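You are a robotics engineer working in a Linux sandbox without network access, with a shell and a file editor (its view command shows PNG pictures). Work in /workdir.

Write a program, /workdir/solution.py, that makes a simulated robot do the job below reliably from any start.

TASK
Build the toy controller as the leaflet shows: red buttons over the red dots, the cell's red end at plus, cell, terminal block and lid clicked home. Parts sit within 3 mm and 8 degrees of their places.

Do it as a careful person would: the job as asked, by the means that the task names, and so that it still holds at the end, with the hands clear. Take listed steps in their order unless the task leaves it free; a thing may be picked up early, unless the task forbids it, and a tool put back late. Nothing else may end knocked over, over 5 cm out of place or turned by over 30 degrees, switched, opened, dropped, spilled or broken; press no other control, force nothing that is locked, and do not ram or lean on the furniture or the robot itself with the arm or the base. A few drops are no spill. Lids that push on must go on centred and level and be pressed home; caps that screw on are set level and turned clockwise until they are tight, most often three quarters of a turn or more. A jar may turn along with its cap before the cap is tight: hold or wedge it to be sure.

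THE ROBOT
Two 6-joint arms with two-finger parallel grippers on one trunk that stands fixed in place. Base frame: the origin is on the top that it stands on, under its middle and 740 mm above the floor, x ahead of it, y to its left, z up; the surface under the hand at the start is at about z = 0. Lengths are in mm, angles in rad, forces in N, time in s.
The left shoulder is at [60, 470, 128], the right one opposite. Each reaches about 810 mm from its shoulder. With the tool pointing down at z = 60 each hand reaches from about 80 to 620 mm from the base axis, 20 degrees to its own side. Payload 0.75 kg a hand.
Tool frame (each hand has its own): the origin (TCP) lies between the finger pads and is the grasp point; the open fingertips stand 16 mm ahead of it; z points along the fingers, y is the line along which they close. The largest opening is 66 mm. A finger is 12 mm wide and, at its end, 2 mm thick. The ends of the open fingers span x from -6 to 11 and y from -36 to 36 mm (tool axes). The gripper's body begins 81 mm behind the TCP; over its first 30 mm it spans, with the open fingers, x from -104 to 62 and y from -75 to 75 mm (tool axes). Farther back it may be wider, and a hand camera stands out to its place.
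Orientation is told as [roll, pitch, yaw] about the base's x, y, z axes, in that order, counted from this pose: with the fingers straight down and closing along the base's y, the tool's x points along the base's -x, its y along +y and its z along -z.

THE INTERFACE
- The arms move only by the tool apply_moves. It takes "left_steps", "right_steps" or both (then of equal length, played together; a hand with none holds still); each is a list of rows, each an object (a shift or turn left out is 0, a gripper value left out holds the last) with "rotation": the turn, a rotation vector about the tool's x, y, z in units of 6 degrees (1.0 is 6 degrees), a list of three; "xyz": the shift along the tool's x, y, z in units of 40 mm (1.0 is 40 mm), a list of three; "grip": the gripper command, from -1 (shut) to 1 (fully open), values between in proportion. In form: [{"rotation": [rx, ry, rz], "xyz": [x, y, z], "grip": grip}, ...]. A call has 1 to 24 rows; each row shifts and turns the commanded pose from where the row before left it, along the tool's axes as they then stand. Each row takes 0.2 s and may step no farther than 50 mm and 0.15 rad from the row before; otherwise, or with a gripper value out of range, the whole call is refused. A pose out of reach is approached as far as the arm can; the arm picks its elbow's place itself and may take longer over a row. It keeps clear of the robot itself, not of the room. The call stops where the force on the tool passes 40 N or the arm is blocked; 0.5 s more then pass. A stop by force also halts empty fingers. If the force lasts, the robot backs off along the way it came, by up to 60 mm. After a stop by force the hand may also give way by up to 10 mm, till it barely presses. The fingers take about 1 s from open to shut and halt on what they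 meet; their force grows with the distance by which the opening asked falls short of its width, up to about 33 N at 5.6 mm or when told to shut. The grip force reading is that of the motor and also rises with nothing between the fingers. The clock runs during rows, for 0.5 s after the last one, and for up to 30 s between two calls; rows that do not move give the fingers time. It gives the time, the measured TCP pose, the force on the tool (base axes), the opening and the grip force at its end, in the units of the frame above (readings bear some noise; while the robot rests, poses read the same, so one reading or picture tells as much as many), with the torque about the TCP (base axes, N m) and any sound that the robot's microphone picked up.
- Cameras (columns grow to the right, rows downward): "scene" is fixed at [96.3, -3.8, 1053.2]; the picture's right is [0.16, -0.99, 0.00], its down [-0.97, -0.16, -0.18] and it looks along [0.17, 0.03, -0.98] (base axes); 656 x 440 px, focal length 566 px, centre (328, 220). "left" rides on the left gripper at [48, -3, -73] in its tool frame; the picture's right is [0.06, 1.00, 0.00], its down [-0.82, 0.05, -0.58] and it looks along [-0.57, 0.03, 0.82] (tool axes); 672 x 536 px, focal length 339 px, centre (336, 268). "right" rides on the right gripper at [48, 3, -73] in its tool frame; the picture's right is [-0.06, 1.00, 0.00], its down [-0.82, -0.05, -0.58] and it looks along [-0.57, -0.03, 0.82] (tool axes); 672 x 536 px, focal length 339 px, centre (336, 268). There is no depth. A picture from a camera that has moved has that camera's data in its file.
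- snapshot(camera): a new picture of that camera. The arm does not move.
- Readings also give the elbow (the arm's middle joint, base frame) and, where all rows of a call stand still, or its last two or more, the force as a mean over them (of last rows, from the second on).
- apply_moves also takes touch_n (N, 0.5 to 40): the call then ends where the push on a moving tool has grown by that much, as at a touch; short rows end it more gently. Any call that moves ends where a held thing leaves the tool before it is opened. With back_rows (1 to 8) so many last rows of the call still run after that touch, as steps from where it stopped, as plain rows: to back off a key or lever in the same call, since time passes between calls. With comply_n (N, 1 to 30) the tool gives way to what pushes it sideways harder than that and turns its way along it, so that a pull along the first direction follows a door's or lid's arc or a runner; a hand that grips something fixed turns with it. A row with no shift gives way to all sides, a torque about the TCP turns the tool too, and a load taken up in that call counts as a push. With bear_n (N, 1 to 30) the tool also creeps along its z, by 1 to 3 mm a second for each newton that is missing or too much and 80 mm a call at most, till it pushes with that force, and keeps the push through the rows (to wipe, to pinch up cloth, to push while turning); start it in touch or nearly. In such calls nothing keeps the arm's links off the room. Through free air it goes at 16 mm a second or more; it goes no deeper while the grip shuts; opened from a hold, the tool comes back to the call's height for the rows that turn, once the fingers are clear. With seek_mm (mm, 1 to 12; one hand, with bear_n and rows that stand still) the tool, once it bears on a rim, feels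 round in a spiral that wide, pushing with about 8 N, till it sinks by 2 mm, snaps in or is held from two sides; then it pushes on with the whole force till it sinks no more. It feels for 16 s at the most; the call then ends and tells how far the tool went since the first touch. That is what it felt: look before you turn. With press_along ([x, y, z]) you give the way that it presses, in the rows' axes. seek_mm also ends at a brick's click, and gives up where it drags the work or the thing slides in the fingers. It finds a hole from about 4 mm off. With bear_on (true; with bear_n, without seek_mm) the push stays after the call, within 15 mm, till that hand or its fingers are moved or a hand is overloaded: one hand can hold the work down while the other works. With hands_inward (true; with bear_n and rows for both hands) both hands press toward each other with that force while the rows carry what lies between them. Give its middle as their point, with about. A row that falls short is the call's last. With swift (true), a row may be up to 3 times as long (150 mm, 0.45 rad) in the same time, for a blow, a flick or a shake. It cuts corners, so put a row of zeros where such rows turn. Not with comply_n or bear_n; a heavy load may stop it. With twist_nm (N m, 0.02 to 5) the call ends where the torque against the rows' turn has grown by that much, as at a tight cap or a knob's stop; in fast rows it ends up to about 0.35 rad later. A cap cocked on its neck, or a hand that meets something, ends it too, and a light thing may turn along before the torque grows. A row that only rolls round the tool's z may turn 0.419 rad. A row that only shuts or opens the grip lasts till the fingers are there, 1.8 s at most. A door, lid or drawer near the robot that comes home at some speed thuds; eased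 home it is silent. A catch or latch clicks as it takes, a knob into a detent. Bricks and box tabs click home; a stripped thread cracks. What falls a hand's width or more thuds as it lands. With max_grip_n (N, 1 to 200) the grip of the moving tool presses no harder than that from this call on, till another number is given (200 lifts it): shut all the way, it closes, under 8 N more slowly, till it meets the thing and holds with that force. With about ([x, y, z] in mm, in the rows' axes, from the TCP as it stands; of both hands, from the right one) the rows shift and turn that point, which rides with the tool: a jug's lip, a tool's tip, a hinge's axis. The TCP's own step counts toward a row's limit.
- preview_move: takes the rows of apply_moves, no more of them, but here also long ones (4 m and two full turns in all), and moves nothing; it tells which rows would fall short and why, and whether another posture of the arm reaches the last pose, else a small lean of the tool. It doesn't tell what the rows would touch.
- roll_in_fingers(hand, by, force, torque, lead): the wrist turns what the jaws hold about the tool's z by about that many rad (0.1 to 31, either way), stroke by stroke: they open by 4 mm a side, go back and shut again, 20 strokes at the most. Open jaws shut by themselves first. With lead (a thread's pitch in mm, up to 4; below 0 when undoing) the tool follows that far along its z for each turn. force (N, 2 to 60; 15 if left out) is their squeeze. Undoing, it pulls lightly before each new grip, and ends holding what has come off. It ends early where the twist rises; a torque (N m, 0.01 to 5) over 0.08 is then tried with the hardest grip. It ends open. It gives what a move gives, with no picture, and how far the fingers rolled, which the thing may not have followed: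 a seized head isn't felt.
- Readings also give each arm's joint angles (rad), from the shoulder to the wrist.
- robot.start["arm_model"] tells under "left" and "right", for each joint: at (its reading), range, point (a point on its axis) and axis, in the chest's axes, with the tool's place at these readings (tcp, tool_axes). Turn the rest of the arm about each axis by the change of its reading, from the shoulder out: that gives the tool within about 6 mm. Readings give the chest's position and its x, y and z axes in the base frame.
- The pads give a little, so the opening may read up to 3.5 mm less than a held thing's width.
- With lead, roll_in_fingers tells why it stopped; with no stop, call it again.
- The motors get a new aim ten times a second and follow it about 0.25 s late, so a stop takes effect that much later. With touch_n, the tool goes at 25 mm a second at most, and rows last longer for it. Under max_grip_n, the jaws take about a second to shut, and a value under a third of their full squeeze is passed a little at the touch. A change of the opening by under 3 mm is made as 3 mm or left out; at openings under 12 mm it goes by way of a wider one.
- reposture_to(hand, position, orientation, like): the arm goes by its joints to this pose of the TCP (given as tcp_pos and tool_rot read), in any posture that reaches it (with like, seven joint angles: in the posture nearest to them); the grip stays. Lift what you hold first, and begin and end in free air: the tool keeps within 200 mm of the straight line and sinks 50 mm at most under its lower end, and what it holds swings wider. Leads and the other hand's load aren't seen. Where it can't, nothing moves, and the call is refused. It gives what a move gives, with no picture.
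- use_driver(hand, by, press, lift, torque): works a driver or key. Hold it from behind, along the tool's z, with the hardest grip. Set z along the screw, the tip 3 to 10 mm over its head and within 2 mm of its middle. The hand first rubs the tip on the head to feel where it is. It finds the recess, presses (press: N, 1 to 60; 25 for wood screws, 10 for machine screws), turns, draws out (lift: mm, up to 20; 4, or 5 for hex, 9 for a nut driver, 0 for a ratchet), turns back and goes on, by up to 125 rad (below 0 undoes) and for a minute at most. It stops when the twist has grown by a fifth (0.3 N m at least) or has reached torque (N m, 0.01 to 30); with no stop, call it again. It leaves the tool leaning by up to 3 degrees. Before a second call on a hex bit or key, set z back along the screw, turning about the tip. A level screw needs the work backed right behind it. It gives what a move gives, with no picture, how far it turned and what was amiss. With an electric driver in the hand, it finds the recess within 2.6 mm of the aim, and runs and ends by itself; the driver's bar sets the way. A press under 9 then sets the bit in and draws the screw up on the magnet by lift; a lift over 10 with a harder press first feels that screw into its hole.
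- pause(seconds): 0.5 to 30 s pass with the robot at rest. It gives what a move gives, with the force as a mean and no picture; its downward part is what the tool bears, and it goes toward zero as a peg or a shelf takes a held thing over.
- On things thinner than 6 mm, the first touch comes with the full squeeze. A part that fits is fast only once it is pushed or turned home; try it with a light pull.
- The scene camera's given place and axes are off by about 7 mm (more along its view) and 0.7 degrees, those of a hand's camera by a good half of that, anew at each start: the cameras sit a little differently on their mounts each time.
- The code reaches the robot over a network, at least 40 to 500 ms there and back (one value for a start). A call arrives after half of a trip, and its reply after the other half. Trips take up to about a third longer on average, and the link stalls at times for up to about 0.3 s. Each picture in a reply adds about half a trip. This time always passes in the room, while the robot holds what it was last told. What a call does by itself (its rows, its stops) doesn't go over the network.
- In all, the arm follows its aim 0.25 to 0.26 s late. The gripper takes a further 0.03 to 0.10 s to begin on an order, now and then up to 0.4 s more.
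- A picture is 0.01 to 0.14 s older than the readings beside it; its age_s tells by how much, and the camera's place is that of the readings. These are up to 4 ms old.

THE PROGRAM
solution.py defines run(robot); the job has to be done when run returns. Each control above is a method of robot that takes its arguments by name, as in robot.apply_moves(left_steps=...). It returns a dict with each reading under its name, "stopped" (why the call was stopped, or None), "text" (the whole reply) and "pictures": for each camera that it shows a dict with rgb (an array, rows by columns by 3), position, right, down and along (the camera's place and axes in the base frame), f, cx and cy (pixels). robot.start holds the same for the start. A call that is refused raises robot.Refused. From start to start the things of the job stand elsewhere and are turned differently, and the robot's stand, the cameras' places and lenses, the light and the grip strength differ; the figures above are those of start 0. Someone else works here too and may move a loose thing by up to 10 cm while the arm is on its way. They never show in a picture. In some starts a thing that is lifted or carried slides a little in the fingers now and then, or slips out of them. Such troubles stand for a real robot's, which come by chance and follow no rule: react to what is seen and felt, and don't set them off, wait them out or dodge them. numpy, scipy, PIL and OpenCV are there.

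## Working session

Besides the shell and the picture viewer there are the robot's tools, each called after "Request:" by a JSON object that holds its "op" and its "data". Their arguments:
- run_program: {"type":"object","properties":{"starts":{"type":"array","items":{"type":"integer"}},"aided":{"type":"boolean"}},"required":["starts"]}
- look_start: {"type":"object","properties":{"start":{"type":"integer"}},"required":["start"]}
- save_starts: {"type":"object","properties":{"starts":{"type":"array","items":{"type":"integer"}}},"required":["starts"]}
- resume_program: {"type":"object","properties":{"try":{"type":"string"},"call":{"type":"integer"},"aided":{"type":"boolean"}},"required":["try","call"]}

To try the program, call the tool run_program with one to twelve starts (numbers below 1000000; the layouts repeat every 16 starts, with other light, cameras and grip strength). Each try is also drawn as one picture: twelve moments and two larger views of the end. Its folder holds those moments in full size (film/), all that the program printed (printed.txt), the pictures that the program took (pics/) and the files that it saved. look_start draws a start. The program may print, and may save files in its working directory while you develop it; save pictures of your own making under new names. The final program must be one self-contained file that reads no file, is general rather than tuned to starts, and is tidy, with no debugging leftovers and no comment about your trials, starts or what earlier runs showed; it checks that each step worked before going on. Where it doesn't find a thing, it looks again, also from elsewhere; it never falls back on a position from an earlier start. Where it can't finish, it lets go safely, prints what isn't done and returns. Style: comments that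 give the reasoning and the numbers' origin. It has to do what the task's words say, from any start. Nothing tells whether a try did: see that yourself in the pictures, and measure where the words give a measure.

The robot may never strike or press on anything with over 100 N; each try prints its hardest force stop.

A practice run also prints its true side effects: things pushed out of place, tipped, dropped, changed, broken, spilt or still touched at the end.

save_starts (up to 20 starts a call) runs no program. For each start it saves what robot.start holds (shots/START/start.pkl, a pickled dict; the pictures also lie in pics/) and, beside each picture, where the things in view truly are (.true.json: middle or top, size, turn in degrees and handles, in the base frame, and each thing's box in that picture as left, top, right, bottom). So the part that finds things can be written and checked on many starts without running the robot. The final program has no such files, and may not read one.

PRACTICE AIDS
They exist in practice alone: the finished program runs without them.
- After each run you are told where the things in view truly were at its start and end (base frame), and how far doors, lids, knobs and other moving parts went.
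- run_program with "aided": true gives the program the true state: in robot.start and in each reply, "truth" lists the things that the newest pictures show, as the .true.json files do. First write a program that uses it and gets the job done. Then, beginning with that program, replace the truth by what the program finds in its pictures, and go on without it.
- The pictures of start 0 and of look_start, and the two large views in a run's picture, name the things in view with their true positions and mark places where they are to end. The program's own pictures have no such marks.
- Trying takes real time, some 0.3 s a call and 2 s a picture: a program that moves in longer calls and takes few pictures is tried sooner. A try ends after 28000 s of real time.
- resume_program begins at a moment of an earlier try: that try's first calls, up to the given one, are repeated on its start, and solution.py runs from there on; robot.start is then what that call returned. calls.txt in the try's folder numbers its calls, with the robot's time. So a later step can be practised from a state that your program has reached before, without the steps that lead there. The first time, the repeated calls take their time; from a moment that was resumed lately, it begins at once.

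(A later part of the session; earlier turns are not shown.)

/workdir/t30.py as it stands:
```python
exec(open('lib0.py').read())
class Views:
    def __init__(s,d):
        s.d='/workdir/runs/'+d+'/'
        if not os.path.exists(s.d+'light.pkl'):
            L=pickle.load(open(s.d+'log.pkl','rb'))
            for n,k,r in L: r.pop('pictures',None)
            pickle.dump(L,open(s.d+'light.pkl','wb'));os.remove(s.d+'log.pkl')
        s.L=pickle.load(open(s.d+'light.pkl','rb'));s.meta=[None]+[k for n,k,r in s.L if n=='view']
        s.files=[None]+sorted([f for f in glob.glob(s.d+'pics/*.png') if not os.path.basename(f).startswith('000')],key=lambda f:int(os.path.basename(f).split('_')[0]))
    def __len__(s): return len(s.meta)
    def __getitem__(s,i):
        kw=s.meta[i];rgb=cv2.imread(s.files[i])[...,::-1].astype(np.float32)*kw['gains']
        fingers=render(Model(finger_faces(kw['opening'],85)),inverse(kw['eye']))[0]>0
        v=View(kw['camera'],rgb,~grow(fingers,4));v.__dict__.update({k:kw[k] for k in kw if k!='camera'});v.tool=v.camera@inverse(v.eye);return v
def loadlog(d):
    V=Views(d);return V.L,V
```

```bash
cd /workdir && export OMP_NUM_THREADS=1 OPENBLAS_NUM_THREADS=1 && grep -n "look\|PLAN\|take\|TROUB" runs/020_start14/debug.txt | sed -E 's/ +/ /g' | awk -F: '$1>255' | sed -n 1,60p | cut -c1-130 | grep -A4 -B1 "PLAN switch \[-110\|PLAN switch \[-188.89 231.87\|PLAN switch \[-188.91"; cat t32.py t33.py
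```

```text
310: look #108 left NOGRID [-0.16 0.46 0.1 ] call 293 cpu 134
313:PLAN switch [-110.02 244.52 13.9 ] [-1. 0. 0.] 0.84 left None 7.31 None 555.0 9.7 29.85
314: look #109 left NOGRID [-0.1 0.36 0.19] call 297 cpu 137
315:take switch [-2.56 -3.68 -4.72]
317: look #110 left NOGRID [-0.09 0.46 0.12] call 301 cpu 140
319: look #111 left grid [-0.69 0.6 0.33] call 304 cpu 140
--
342: look #121 left grid [-0.26 -0.02 0.31] call 336 cpu 172
343:PLAN switch [-188.89 231.87 5.02] [0. 1. 0.] 0.67 left None 8.47 None 656.4 27.8 0.0
344: look #122 left grid [-0.26 0.02 0.27] call 338 cpu 180
345:take switch [-3. -3.17 4.74]
346:TROUBLE the fingers don't get down beside the switch
347: look #123 left grid [-0.02 0.14 0.41] call 343 cpu 187
348:PLAN switch [-188.91 231.82 5.01] [0. 1. 0.] 0.68 left None 9.12 None 679.2 27.8 0.0
349: look #124 left grid [-0.93 0.28 0.46] call 346 cpu 195
350:take switch [-1.63 -2.77 4.35]
351:TROUBLE the fingers don't get down beside the switch
352: look #125 left grid [-0.21 0.14 -0.23] call 351 cpu 207
exec(open('t30.py').read().split("if __name__")[0])
KINDS={k.name:k for k in (CELL,TERMINAL,SWITCH,PAD,LID)}
def tile(v,point=None,r=30,size=360,model=None,where=None,label='',gain=None):
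    if v.held and point is None:
        where=v.camera@inverse(v.eye)@v.held[1] if where is None else where;model=KINDS[v.held[0]].model;point=where[:3,3]
    if point is None: point=(v.camera@inverse(v.eye)@pose([3.5,0,16]))[:3,3]
    c=project(v.camera,np.array(point,float));R=int(r*FOCAL/norm(v.camera[:3,3]-point))
    c=np.clip(c,R,np.array(SIZE)-R);win=(int(c[0])-R,int(c[1])-R,int(c[0])+R,int(c[1])+R);s=size/(2*R)
    im=cv2.resize(zoom(v.rgb,win,1,gain),(size,size),interpolation=cv2.INTER_CUBIC)
    if model is not None: outline(im,model,inverse(v.camera)@where,s,win,(0,255,255))
    cv2.putText(im,str(label),(3,16),0,.55,(255,255,255),2);return im
if __name__=='__main__':
    L,V=loadlog(sys.argv[1]);ims=[]
    for a in sys.argv[3:]:
        n,*p=a.split(':');ims.append(tile(V[int(n)],np.array(eval(p[0]),float) if p else None,float(sys.argv[2]),label=n))
    mont(ims,'/tmp/m.png',min(5,len(ims)))
exec(open('t30.py').read())
L,V=loadlog(sys.argv[1]);side=sys.argv[2];a,b=map(int,sys.argv[3].split('-'))
c=0;s=0
for n,k,r in L:
    if n in('view','start'): continue
    c+=1;s+=n=='snapshot'
    if a<=c<=b:
        if n=='snapshot': print(c,'snap',s,[(t['centre'],t['yaw'],t['tilt']) for t in r.get('truth',[]) if sys.argv[4] in t['name']][:2]);continue
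        print(c,n,len(k.get(side+'_steps',[])),{x:k[x] for x in k if x in('bear_n',)},[x['grip'] for x in k.get(side+'_steps',[]) if 'grip' in x],r['t'],r[side+'_tcp_pos'],r[side+'_tool_rot'],r[side+'_opening'],r[side+'_ft_force'],r['stopped'])
if len(sys.argv)>5: mont([np.clip(V[int(i)].rgb*1.1,0,255).astype(np.uint8)[...,::-1].copy() for i in sys.argv[5:]],'/tmp/m.png',3,0.7)
```

```bash
cd /workdir && ls && wc -l src/*
```

```text
D_left.pkl
D_right.pkl
V0.pkl
X.pkl
base_x.py
build.py
colours.pkl
dev
dims.py
e1.py
e2.py
e3.py
e4.py
e5.py
ed.py
grid.py
kin.py
lib0.py
lk.sh
mont.py
ortho.py
pics
rc.py
runs
shots
show.sh
slib.py
solution.py
src
src_ctx3
src_ctx4
src_ctx6
start0
steps.pkl
t1.py
t10.py
t11.py
t12.py
t13.py
t14.py
t15.py
t16.py
t17.py
t18.py
t19.py
t2.py
t20.py
t21.py
t22.py
t3.py
t30.py
t31.py
t32.py
t33.py
t34.py
t35.py
t36.py
t37.py
t38.py
t39.py
t4.py
t40.py
t41.py
t5.py
t50.py
t51.py
t52.py
t53.py
t54.py
t55.py
t56.py
t57.py
t6.out
t6.py
t7.py
t8.py
t9.py
tl.py
v
xlib.py
   131 src/a_geometry.py
   172 src/b_shapes.py
   310 src/c_render.py
   130 src/d_calibration.py
   378 src/e_scene.py
   196 src/f_arm.py
   189 src/g_plan.py
   531 src/h_job.py
  2037 total
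```

```bash
cd /workdir && cat src/h_job.py | sed -n 1,420p
```

```text
# ----------------------------------------------------------------------------- the job

def nearest_way(kind, where, to):
    """Of the poses that look the same as `where`, the one most like `to`."""
    if kind is CELL:
        local = where[:3, :3].T @ to[:3, 2]
        return where @ pose(axes=rx(np.arctan2(-local[1], local[2])))
    ways = [where] + [where @ pose(axes=rz(np.pi))] * (kind in (LID, PAD))
    return min(ways, key=lambda way: norm(difference(way, to)[3:]))


FINGERTIPS = pose([TIP_MIDDLE, 0, TIP])
PRESSES = 3         # a part that hasn't clicked by then is taken out again, unless it is seen to be home
FIXED = 1e-4        # the doubt of what a fit must leave alone
# Five newtons more down and three round and round: enough to slide down a lead-in against the
# joints' friction, and well short of the nine that drag the mat.
WIGGLE = [[0, 0, -2], [0, 0, -5]] + [rz(k * 45 * DEG) @ [3, 0, -5] for k in range(16)] + [[0, 0, -5]] * 2
# Newtons toward the contact and down: the cell's end finds its contact, then slides down along it.
CELL_PUSHES = (1.5, 0), (3, 0), (3, 0), (3, 0.5), (3, 2), (3, 3.5), (2, 4.5), (1.5, 4.5)


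class Hold:
    """A part in the fingers: the plan that it was taken for, and its pose in the tool's frame."""

    def __init__(self, plan, in_hand):
        self.part, self.grasp, self.width, self.in_hand = plan.part, plan.grasp, plan.width, in_hand

    @property
    def pinch(self):
        """The middle of the fingers' hold, in the part's frame."""
        return apply(inverse(self.in_hand), [TIP_MIDDLE, 0, TIP - 3])


class Job:
    def __init__(self, robot):
        self.link, self.scene = Link(robot), Scene()
        self.arms = [Arm(self.link, side) for side in SHOULDER]
        self.working = None
        self.lid = LID_SEAT

    # ------------------------------------------------------------------------- getting about

    def parking(self, arm):
        """Out of the other arm's way, high over its own end of the table."""
        s = np.sign(SHOULDER[arm.side][1])
        return solve_joints(arm.side, pose([300, 400 * s, 150], rz(-0.28 * s) @ FINGERS_DOWN))

    def park(self):
        if self.working:
            self.travel(self.working, self.working.calibration.tool(self.parking(self.working)))
            self.working = None

    def move(self, arm, goals, opening=None, **options):
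        why = arm.follow(goals, opening, **options)
        if arm.held and arm.opening < arm.held.width / 3:
            raise Trouble(f"the {arm.held.part.kind.name} has left the fingers")
        if why:
            raise Trouble(f"the {arm.side} arm stopped: {why}")

    def slide(self, arm, goal, mm=8, opening=None):
        self.move(arm, arm.straight(arm.tool, goal, mm), opening)

    def lower(self, arm, goal, mm, free=True):
        """The last bit of a way down, in short rows."""
        self.move(arm, arm.straight(arm.tool, goal, mm), onward=True, free=free)

    def travel(self, arm, goal, opening=None):
        """Turns the joints evenly to the goal, lifting the hand wherever it would pass too low."""
        if self.working not in (None, arm):
            self.park()
        self.working = arm
        start, end = arm.q, arm.joints(goal)
        n = int(max(abs(end - start).max() / 0.12, norm((goal - arm.tool)[:3, 3]) / 38)) + 1
        path = np.array([arm.calibration.tool(start + (end - start) * k / n) for k in range(n + 1)])
        room = Room(self.scene.heights(), 8)
        clear = room.clearance(path, max(arm.opening, opening or 0), 0)
        if arm.held:
            clear = np.minimum(clear, room.over(path, apply(arm.held.in_hand, arm.held.part.kind.edges), room.for_fingers))
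        # A short hop needs no more room than it has at its ends.
        lifts = np.clip((20 if n > 2 else min(20, clear[0], clear[-1])) - clear, 0, 150)
        lifts = np.max([np.r_[lifts[1:], 0], lifts, np.r_[0, lifts[:-1]]], 0)
        lifts = (lifts - 12 * abs(np.arange(n + 1) - np.arange(n + 1)[:, None])).max(1)
        poses = [raised(T, lift) for T, lift in zip(path[:-1], lifts)][int(lifts[0] < 2):]
        poses += [raised(goal, lift) for lift in np.arange(lifts[-1], 2, -12)]
        goals = [np.clip(q, JOINT_LOW - 0.1, JOINT_HIGH + 0.03) for q in map(arm.calibration.joints, poses) if np.isfinite(q).all()]
        # The last row is short, so that the soft arm doesn't swing past its goal.
        self.move(arm, goals + [end + 0.2 * (([start] + goals)[-1] - end), end], opening)

    # ------------------------------------------------------------------------- looking

    def viewpoint(self, arm, point, distance, sight):
        """A tool pose from which the camera sees the point, clear of the fingers, and its cost."""
        room, options = Room(self.scene.heights(), 8), []
        axes = np.array([rz(k * 15 * DEG) @ ry(pitch * DEG) @ FINGERS_DOWN for k in range(24) for pitch in range(-45, 46, 15)])
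        for share, row in itertools.product((1, 0.8, 1.2), (140, 60, 210)):
            line = axes @ arm.calibration.eye[:3, :3] @ unit(rays([(CENTRE[0], row)])[0])
            tools = np.tile(np.eye(4), (len(axes), 1, 1))
            tools[:, :3, :3], tools[:, :3, 3] = axes, point - share * distance * line - axes @ arm.calibration.eye[:3, 3]
            turning = np.nan_to_num(abs(arm.calibration.rough_joints(tools) - arm.q).max(1))
            cost = strain(arm, tools) + 0.4 * turning + 2 * abs(share - 1) + abs(row - 140) / 200
            cost += (4 if distance > 200 else 20) * (1 - line @ sight)
            cost[room.clearance(tools, WIDE_OPEN, 0) < 25] = np.inf
            options.append((cost.min(), tools[cost.argmin()]))
        return min(options, key=lambda option: option[0])

    def look_at(self, arms, point, distance, sight=-UP, focus=None):
        options = [(*self.viewpoint(arm, np.array(point, float), distance, sight), arm) for arm in arms]
        cost, tool, arm = min(options, key=lambda option: option[0] + (option[2] is not self.working))
        if np.isfinite(cost):
            self.travel(arm, tool, WIDE_OPEN)
            view = arm.look()
            if view.doubt < 4:
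                self.scene.update(view, focus)
                return view
        return None

    def get_bearings(self, arm):
        """Looks at the housing from all round till the arm knows where it stands."""
        s = -np.sign(SHOULDER[arm.side][1])
        for k in range(12):
            with contextlib.suppress(*MISHAPS):
                self.look_at([arm], [s * (20 + 50 * (k % 2)), 20 * (k % 3) - 10 * (k // 3), 15], 250 - 12 * (k // 2))
            if len(arm.calibration.sightings) >= 2:
                self.scene.base = arm.calibration.base
                return
        raise Trouble(f"the {arm.side} hand's camera doesn't find the housing")

    def survey(self, arm, round_=0, till=None):
        """Looks over this arm's half of the table; each round does so from other places."""
        s = -np.sign(SHOULDER[arm.side][1])
        shift = rz(2.4 * round_) @ [40.0 * min(round_, 1), 0, 0]
        for x, y in ((150, -80), (320, -70), (330, 60), (180, 50), (310, 180), (170, 190), (20, 170), (20, -70)):
            if not (till and self.scene.loose(till)):
                with contextlib.suppress(*MISHAPS):     # one look less does no harm
                    self.look_at([arm], np.array([s * x, y, 15]) + shift, 250 - 20 * (round_ % 3), rot(shift / 150) @ -UP)

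    def search(self, kind, round_):
        """Looks for a part of this kind: first round where one went missing, then everywhere."""
        spots = [spot for missed, spot in self.scene.missed if missed is kind][-2:]
        self.scene.missed = [entry for entry in self.scene.missed if entry[0] is not kind]
        for spot, k in itertools.product(spots[::-1], range(4)):
            if not self.scene.loose(kind):
                self.look_at(self.arms, spot * [1, 1, 0] + rz(2.1 * k) @ [60 * (k > 0), 0, 15], 230)
        for arm in self.arms[::-1 if kind is PAD else 1]:
            self.survey(arm, round_, kind)

    # ------------------------------------------------------------------------- taking and putting

    def choose(self, places):
        kind = places[0].kind
        rooms = {part: Room(self.scene.heights(part)) for part in self.scene.loose(kind)}
        plans = [plan_carry(part, places, self.arms, room, False) for part, room in rooms.items()]
        for plan in plans:
            plan.cost += 2 * max(0, 0.8 - plan.part.merit) + 0.3 * (plan.arm is not self.working)
        if min(plan.cost for plan in plans) > 2.8:
            def handiness(part):
                taking = grasp_costs(kind, [part.where], self.arms, rooms[part], 0.3)[0] + part.grudge(self.arms)
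                return taking.min() + 2 * (part.where[2, 2] < 0.7) + 2 * max(0, 0.8 - part.merit) - 2 * part.on_its_way
            for part in sorted(rooms, key=handiness):
                plans.append(plan_carry(part, places, self.arms, rooms[part], True))
                if np.isfinite(plans[-1].cost):
                    break
        return min(plans, key=lambda plan: plan.cost)

    def approach(self, plan):
        """Hovers over the part and looks. Gives the tool's pose for the grasp, or None if the part isn't as thought."""
        arm, old = plan.arm, plan.part
        old.failures.append((arm, old.where @ plan.tool))       # struck out once the part has been set down well
        self.travel(arm, raised(old.where @ plan.tool, HOVER), plan.width + 2 * GAP + 8)
        self.scene.update(arm.look(), old)
        for part in self.scene.loose(old.kind):
            where = nearest_way(old.kind, part.where, old.where)
            change = difference(where, old.where)
            if part is not old and norm(change[:3]) < 9 and norm(change[3:]) < 12 * DEG:
                part.where, plan.part = where, part
                tool = where @ plan.tool
                if Room(self.scene.heights(part)).clearance(tool[None], plan.width, plan.gap)[0] > -1.5:
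                    return tool
        return None

    def take(self, plan, tool):
        arm, part = plan.arm, plan.part
        # The fingers come in along the faces that they are to hold.
        way_in = UP - tool[:3, 1] * tool[2, 1]
        over = shifted(tool, 22 * way_in)
        self.move(arm, arm.straight(arm.tool, over, 12) + arm.straight(over, shifted(tool, 9 * way_in), 7), plan.width + 2 * plan.gap)
        self.lower(arm, tool, 3.1)
        miss = (arm.tool @ FINGERTIPS - tool @ FINGERTIPS)[:3, 3]
        note("take", part.kind.name, miss)
        if 1.2 < miss[2] < 4:
            self.lower(arm, raised(arm.tool, -miss[2]), 1)
        elif miss[2] >= 4:
            raise Trouble(f"the fingers don't get down beside the {part.kind.name}")
        arm.grip(0)
        note("opening", arm.opening, plan.width, arm.reply[f"{arm.side}_grasp_force"])
        where = self.see_grasped(plan, tool) if plan.width - 4.5 < arm.opening < plan.width + 2 else None
        if where is None:
            arm.grip(max(arm.opening, plan.width) + 2 * plan.gap)
            raise Trouble(f"the fingers don't hold the {part.kind.name} as they should")
        self.scene.parts.remove(part)
        arm.held = Hold(plan, inverse(arm.tool) @ where)
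        self.slide(arm, shifted(arm.tool, 24 * way_in), 8)

    def see_grasped(self, plan, tool):
        """The pose of a part that has just been gripped, or None if it doesn't look as it should.

        The jaws have centred the part and squared it to their faces, and it still rests on the
        ground. That leaves its shift along the faces, which a single picture tells well.
        """
        arm, part, view = plan.arm, plan.part, plan.arm.look()
        y = arm.tool[:3, 1]
        where = nudged(part.where, np.r_[y * ((arm.tool @ inverse(plan.tool) - part.where)[:3, 3] @ y),
                                         np.cross(tool[:3, 1], y)])
        along = unit(np.cross(y, UP))
        doubt = [2, 1, FIXED, FIXED, FIXED, 0.03] if part.kind is LID else [2] + [FIXED] * 5
        found = fit(part.kind.model, where, [view], doubt, (4, 3, 2, 2, 1, 1, 0, 0), np.c_[along, np.cross(UP, along), UP])
        self.scene.weigh(view)
        note("at grasp", difference(inverse(arm.tool) @ found, inverse(plan.tool)) * [1, 1, 1, 57, 57, 57], (found - where)[:3, 3] @ along, merit_of(part.kind, found, view), misfit(part.kind.model, found, view))
        return found if merit_of(part.kind, found, view) > 0.3 else None

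    def see_held(self, arm, view):
        """The held part's pose. It is changed only if the picture shows that the part has slid or turned."""
        kind, expected = arm.held.part.kind, arm.tool @ arm.held.in_hand
        # The wide lid shows its whole pose in one picture and the long cell its tilt; a small part
        # shows only its place in the picture.
        doubt = {LID: [2, 0.5, 2, 0.02, 0.1, 0.05],
                 CELL: [FIXED, 0.3, 2, FIXED, 0.1, FIXED]}.get(kind, [FIXED, 0.3, 3, FIXED, FIXED, FIXED])
        where = fit_about(kind.model.faces, arm.held.pinch, expected, [view], doubt, (4, 3, 2, 2, 1, 1, 1, 0, 0), arm.tool[:3, :3])
        change = difference(inverse(arm.tool) @ where, arm.held.in_hand)
        note("held", change * [1, 1, 1, 57, 57, 57], misfit(kind.model, where, view), misfit(kind.model, expected, view))
        # A part that hangs free can only slide out of the fingers, not up into them.
        if kind is not LID and (change[2] < 1.2 and norm(change[3:]) < 3 * DEG
                                or misfit(kind.model, where, view) > misfit(kind.model, expected, view) - 0.06):
            return expected
        arm.held.in_hand = inverse(arm.tool) @ where
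        return where

    def let_go(self, arm, where, place=None):
        """Opens the fingers on a part that now lies at `where`, and lifts them clear."""
        part, width, arm.held = arm.held.part, arm.held.width, None
        part.where, part.place, part.views, part.inspections, part.presses = where, place, [], 0, 0
        self.scene.parts.append(part)
        arm.grip(width + 2 * GAP)
        self.slide(arm, raised(arm.tool, HOVER), 12)

    def put_down(self, arm, where):
        part = arm.held.part
        self.travel(arm, raised(where, 22) @ inverse(arm.held.in_hand))
        self.see_held(arm, arm.look())
        goal = where @ inverse(arm.held.in_hand)
        self.slide(arm, raised(goal, 7), 8)
        self.lower(arm, raised(goal, -0.5), 2.6, free=False)
        note("put down", (arm.tool @ arm.held.in_hand - where)[:3, 3])
        part.on_its_way = True
        self.let_go(arm, where)
        self.scene.update(arm.look(), part)

    def set_aside(self, arm):
        """Puts the held part on a free spot, or else back where it was taken."""
        part, room = arm.held.part, Room(self.scene.heights())
        stops, extra = stops_for(part, room)
        costs = grasp_costs(part.kind, stops, [arm], room, 0.3)[:, 0, arm.held.grasp] + extra
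        self.put_down(arm, stops[costs.argmin()] if np.isfinite(costs).any() else part.where)

    # ------------------------------------------------------------------------- fitting

    def seat_in_view(self, place, view, where):
        """Where the view shows the place's seat to be, going by the walls round it. Its part is at `where`."""
        on_lid = place.kind is PAD
        model, frame, seen = (LID.model, LID_SEAT, self.lid) if on_lid else (HOUSING, np.eye(4), np.eye(4))
        middle = place.seat[:3, 3] * [1, 1, 0] + UP * (0 if on_lid else POCKET_TOP)
        near = [face for face in model.faces if norm(face[0].mean(0) - middle) < 48 or place.kind is LID]
        hiding = [(part.kind.model, part.where) for part in self.scene.parts if part.place and (part.kind is PAD) == on_lid]
        found = fit_about(near, middle, seen, [view.without((place.kind.model, where), *hiding)],
                          [0.7, 0.7, FIXED, FIXED, FIXED, 0.002], (2, 1, 1, 0))
        note("fixture", difference(found @ pose(middle), seen @ pose(middle))[:2], view.doubt)
        return nearest_way(place.kind, found @ inverse(frame) @ place.seat, where)

    def sight_held(self, arm, place, in_the_open=True):
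        """Takes a picture and gives the poses of the held part and of its seat."""
        view = arm.look()
        where = self.see_held(arm, view) if in_the_open or place.kind in (LID, CELL) else arm.tool @ arm.held.in_hand
        return where, self.seat_in_view(place, view, where)

    def line_up(self, arm, place, over, lean=0.0):
        """Brings the part to `over` from its seat, leaning about its y. Gives how high it then is over the seat.

        Friction makes small corrections erratic. So each try backs off and comes down with every
        joint going the same way as before; the arm then errs alike, and the error can be trimmed off.
        Joints that the way down hardly turns are swung into line at the top, clear of all neighbours.
        """
        edges = place.kind.edges
        foot = edges[edges[:, 2] < edges[:, 2].min() + 0.3]
        _, seat = self.sight_held(arm, place)
        tool = shifted(seat @ pose(axes=ry(lean)), over) @ inverse(arm.held.in_hand)
        back = arm.joints(raised(tool, 16)) - arm.joints(tool)
        swing, trim = np.copysign(np.maximum(0.008 - abs(back), 0), back), np.zeros(6)
        for k in range(6):
            goal = arm.joints(tool) + trim
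            self.move(arm, [arm.q + share * back for share in (0.6, 1) if k > 0]
                      + [goal + back + share * swing for share in (1, 1, 0.4, 0)]
                      + [goal + share * back for share in (0.7, 0.4, 0.2, 0.06, 0)], free=False)
            where, seat = self.sight_held(arm, place)
            wanted = shifted(seat @ pose(axes=ry(lean)), over)
            gaps = apply(where, foot) - apply(wanted, foot)
            note("align", k, difference(where, wanted) * [1, 1, 1, 57, 57, 57], abs(gaps[:, :2]).max())
            if abs(gaps[:, :2]).max() < 0.5 + 0.1 * k and np.ptp(gaps[:, 2]) < 1.5:
                break
            if gaps[:, 2].min() > 5 and k > 0:
                raise Trouble(f"something is in the way of the {place.kind.name}")
            trim += (arm.joints(tool) - arm.q) * (0.8 if k == 0 else 0.5)
            tool = wanted @ inverse(arm.held.in_hand)
        return (where - seat)[2, 3]

    def set_in(self, arm, place):
        """Lowers the held part into its place, and gives the seat's pose.

        What is least sure is the part's shift along the fingers' faces, so later tries aim to either side.
        """
        clicks = self.link.clicks
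        for aside in (0, 0, 1.2, -1.2):
            height = self.line_up(arm, place, aside * unit(np.cross(arm.tool[:3, 1], UP)) + (place.depth + 2.5) * UP)
            self.lower(arm, raised(arm.tool, place.short - height - 0.7 * (place.kind is not PAD)), 2, free=False)
            for wiggled in (False, True):
                where, seat = self.sight_held(arm, place, in_the_open=False)
                error = difference(where, seat)
                note("down", wiggled, error * [1, 1, 1, 57, 57, 57], arm.reply[f"{arm.side}_ft_force"], self.link.clicks - clicks)
                enough = max(place.short + 1.5, place.depth / 2 + 0.3 if wiggled else place.depth / 3)
                if self.link.clicks > clicks or error[2] < enough and norm(error[3:]) < 5 * DEG:
                    return seat
                if not wiggled:
                    arm.bear(where[:3, 3], WIGGLE)
            self.slide(arm, raised(arm.tool, place.depth + 18 - error[2]), 6)
        raise Trouble(f"the {place.kind.name} doesn't go into its place")

    def set_in_cell(self, arm, place):
        """As set_in, for the cell. It has half a millimetre of play and wedges if an end lands on a contact.

        So it goes in as by hand: the held end first, pushed against its contact, which frees the other end.
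        """
        end = np.sign(arm.held.pinch[0])
        for _ in range(3):
            height = self.line_up(arm, place, [-end, 0, place.depth + 2.5], end * 4 * DEG)
            self.lower(arm, raised(arm.tool, place.depth - 3.3 - height), 2, free=False)
            pinch = apply(arm.tool @ arm.held.in_hand, arm.held.pinch)
            arm.bear(pinch, [[end * along, 0, -down] for along, down in CELL_PUSHES])
            where, seat = self.sight_held(arm, place)
            error = difference(where, seat)
            note("down", end, error * [1, 1, 1, 57, 57, 57], (arm.tool @ FINGERTIPS)[:3, 3])
            if error[2] < 7.5 and norm(error[3:]) < 7 * DEG:        # both ends are below the contacts' lead-ins
                self.lower(arm, raised(seat, place.short) @ inverse(where) @ arm.tool, 1.5, free=False)
                arm.bear(pinch, [-force * UP for force in (2, 4, 6, 6, 6)])
                return seat
            self.slide(arm, raised(arm.tool, place.depth + 18 - error[2]), 6)
        raise Trouble("the cell doesn't go into its holder")

    def push_home(self, arm, point, clicks):
        """Pushes down harder and harder till a click is heard. The parts take 8 to 15 N."""
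        for force in (10, 16, 22, 28):
            if self.link.clicks == clicks:
                arm.bear(point, [-share * force * UP for share in (0.3, 0.6, 0.8, 1, 1, 1)])
                note("push", force, (arm.tool @ FINGERTIPS)[:3, 3], self.link.clicks - clicks)

    def insert(self, plan):
        arm, part, place = plan.arm, plan.part, plan.place
        high = max(place.depth + 18, WALL_TOP + 6 - place.seat[2, 3] - part.kind.edges[:, 2].min())
        self.travel(arm, raised(plan.goal, high - place.short) @ inverse(arm.held.in_hand))
        clicks, seat = self.link.clicks, raised(plan.goal, -place.short)
        try:
            seat = self.set_in_cell(arm, place) if part.kind is CELL else self.set_in(arm, place)
            if place.clicks and not place.short:
                self.push_home(arm, seat[:3, 3], clicks)
        except Trouble:
            if self.link.clicks == clicks:      # what has clicked is never pulled at: the housing would come along
                raise
        part.clicked = self.link.clicks > clicks
        self.let_go(arm, seat, place)

    def press(self, part):
        """Presses on the part's top with the shut fingers till it clicks."""
        # A cell that lies aslant is pressed toward its high end; anywhere else would wedge it tighter.
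        slant = part.where[2, 0] / DEG * (part.kind is CELL)
        top = apply(part.where, [np.sign(slant) * np.clip(3 * (abs(slant) - 2), 0, 17), 0, 0])
        top += UP * part.kind.model.points[:, 2].max()
        note("press", slant, top)
        # The tips' long side lies across the part, where it can't slip off a round back.
        tools = np.array([pose(top, rz(s * QUARTER) @ FINGERS_DOWN) @ inverse(FINGERTIPS) for s in (-1, 1)])
        costs = [strain(arm, tools) + 0.3 * (arm is not self.working) for arm in self.arms]
        a, k = np.unravel_index(np.argmin(costs), (2, 2))
        arm, tool, clicks = self.arms[a], tools[k], self.link.clicks
        part.presses += 1
        self.travel(arm, raised(tool, 22), 0)
        arm.look()
        self.slide(arm, raised(tool, 10), 6)
        self.lower(arm, tool, 3, free=False)
        self.push_home(arm, top, clicks)
        part.clicked = self.link.clicks > clicks
        self.slide(arm, raised(arm.tool, HOVER), 12)

    def inspect(self, step):
        """Looks at a step's parts from two sides. One that doesn't sit right counts as loose again."""
        parts = [part for part in self.scene.parts if part.place in step]
        middle = np.mean([place.seat[:3, 3] for place in step], 0)
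        views = [self.look_at(self.arms, middle, 190 if step[0].kind is LID else 150, unit(np.array(sight)))
                 for sight in ((-0.35, -0.4, -1), (0.35, 0.1, -1))]
        if None in views:
            raise Trouble("the work can't be looked at")
        for part in parts:
            place, part.place = part.place, None
            others = [(other.kind.model, other.where) for other in parts if other is not part]
            seat = self.seat_in_view(place, views[-1], part.where)
            where = fit(part.kind.model, seat, [view.without(*others) for view in views],
                        [1, 1, 2, 0.1, 0.1, 0.05], (4, 3, 2, 2, 1, 1, 0))
            self.scene.parts.remove(part)
            for view in views:
                self.scene.weigh(view)
            self.scene.parts.append(part)
            merit = np.mean([merit_of(part.kind, where, view) for view in views])
```

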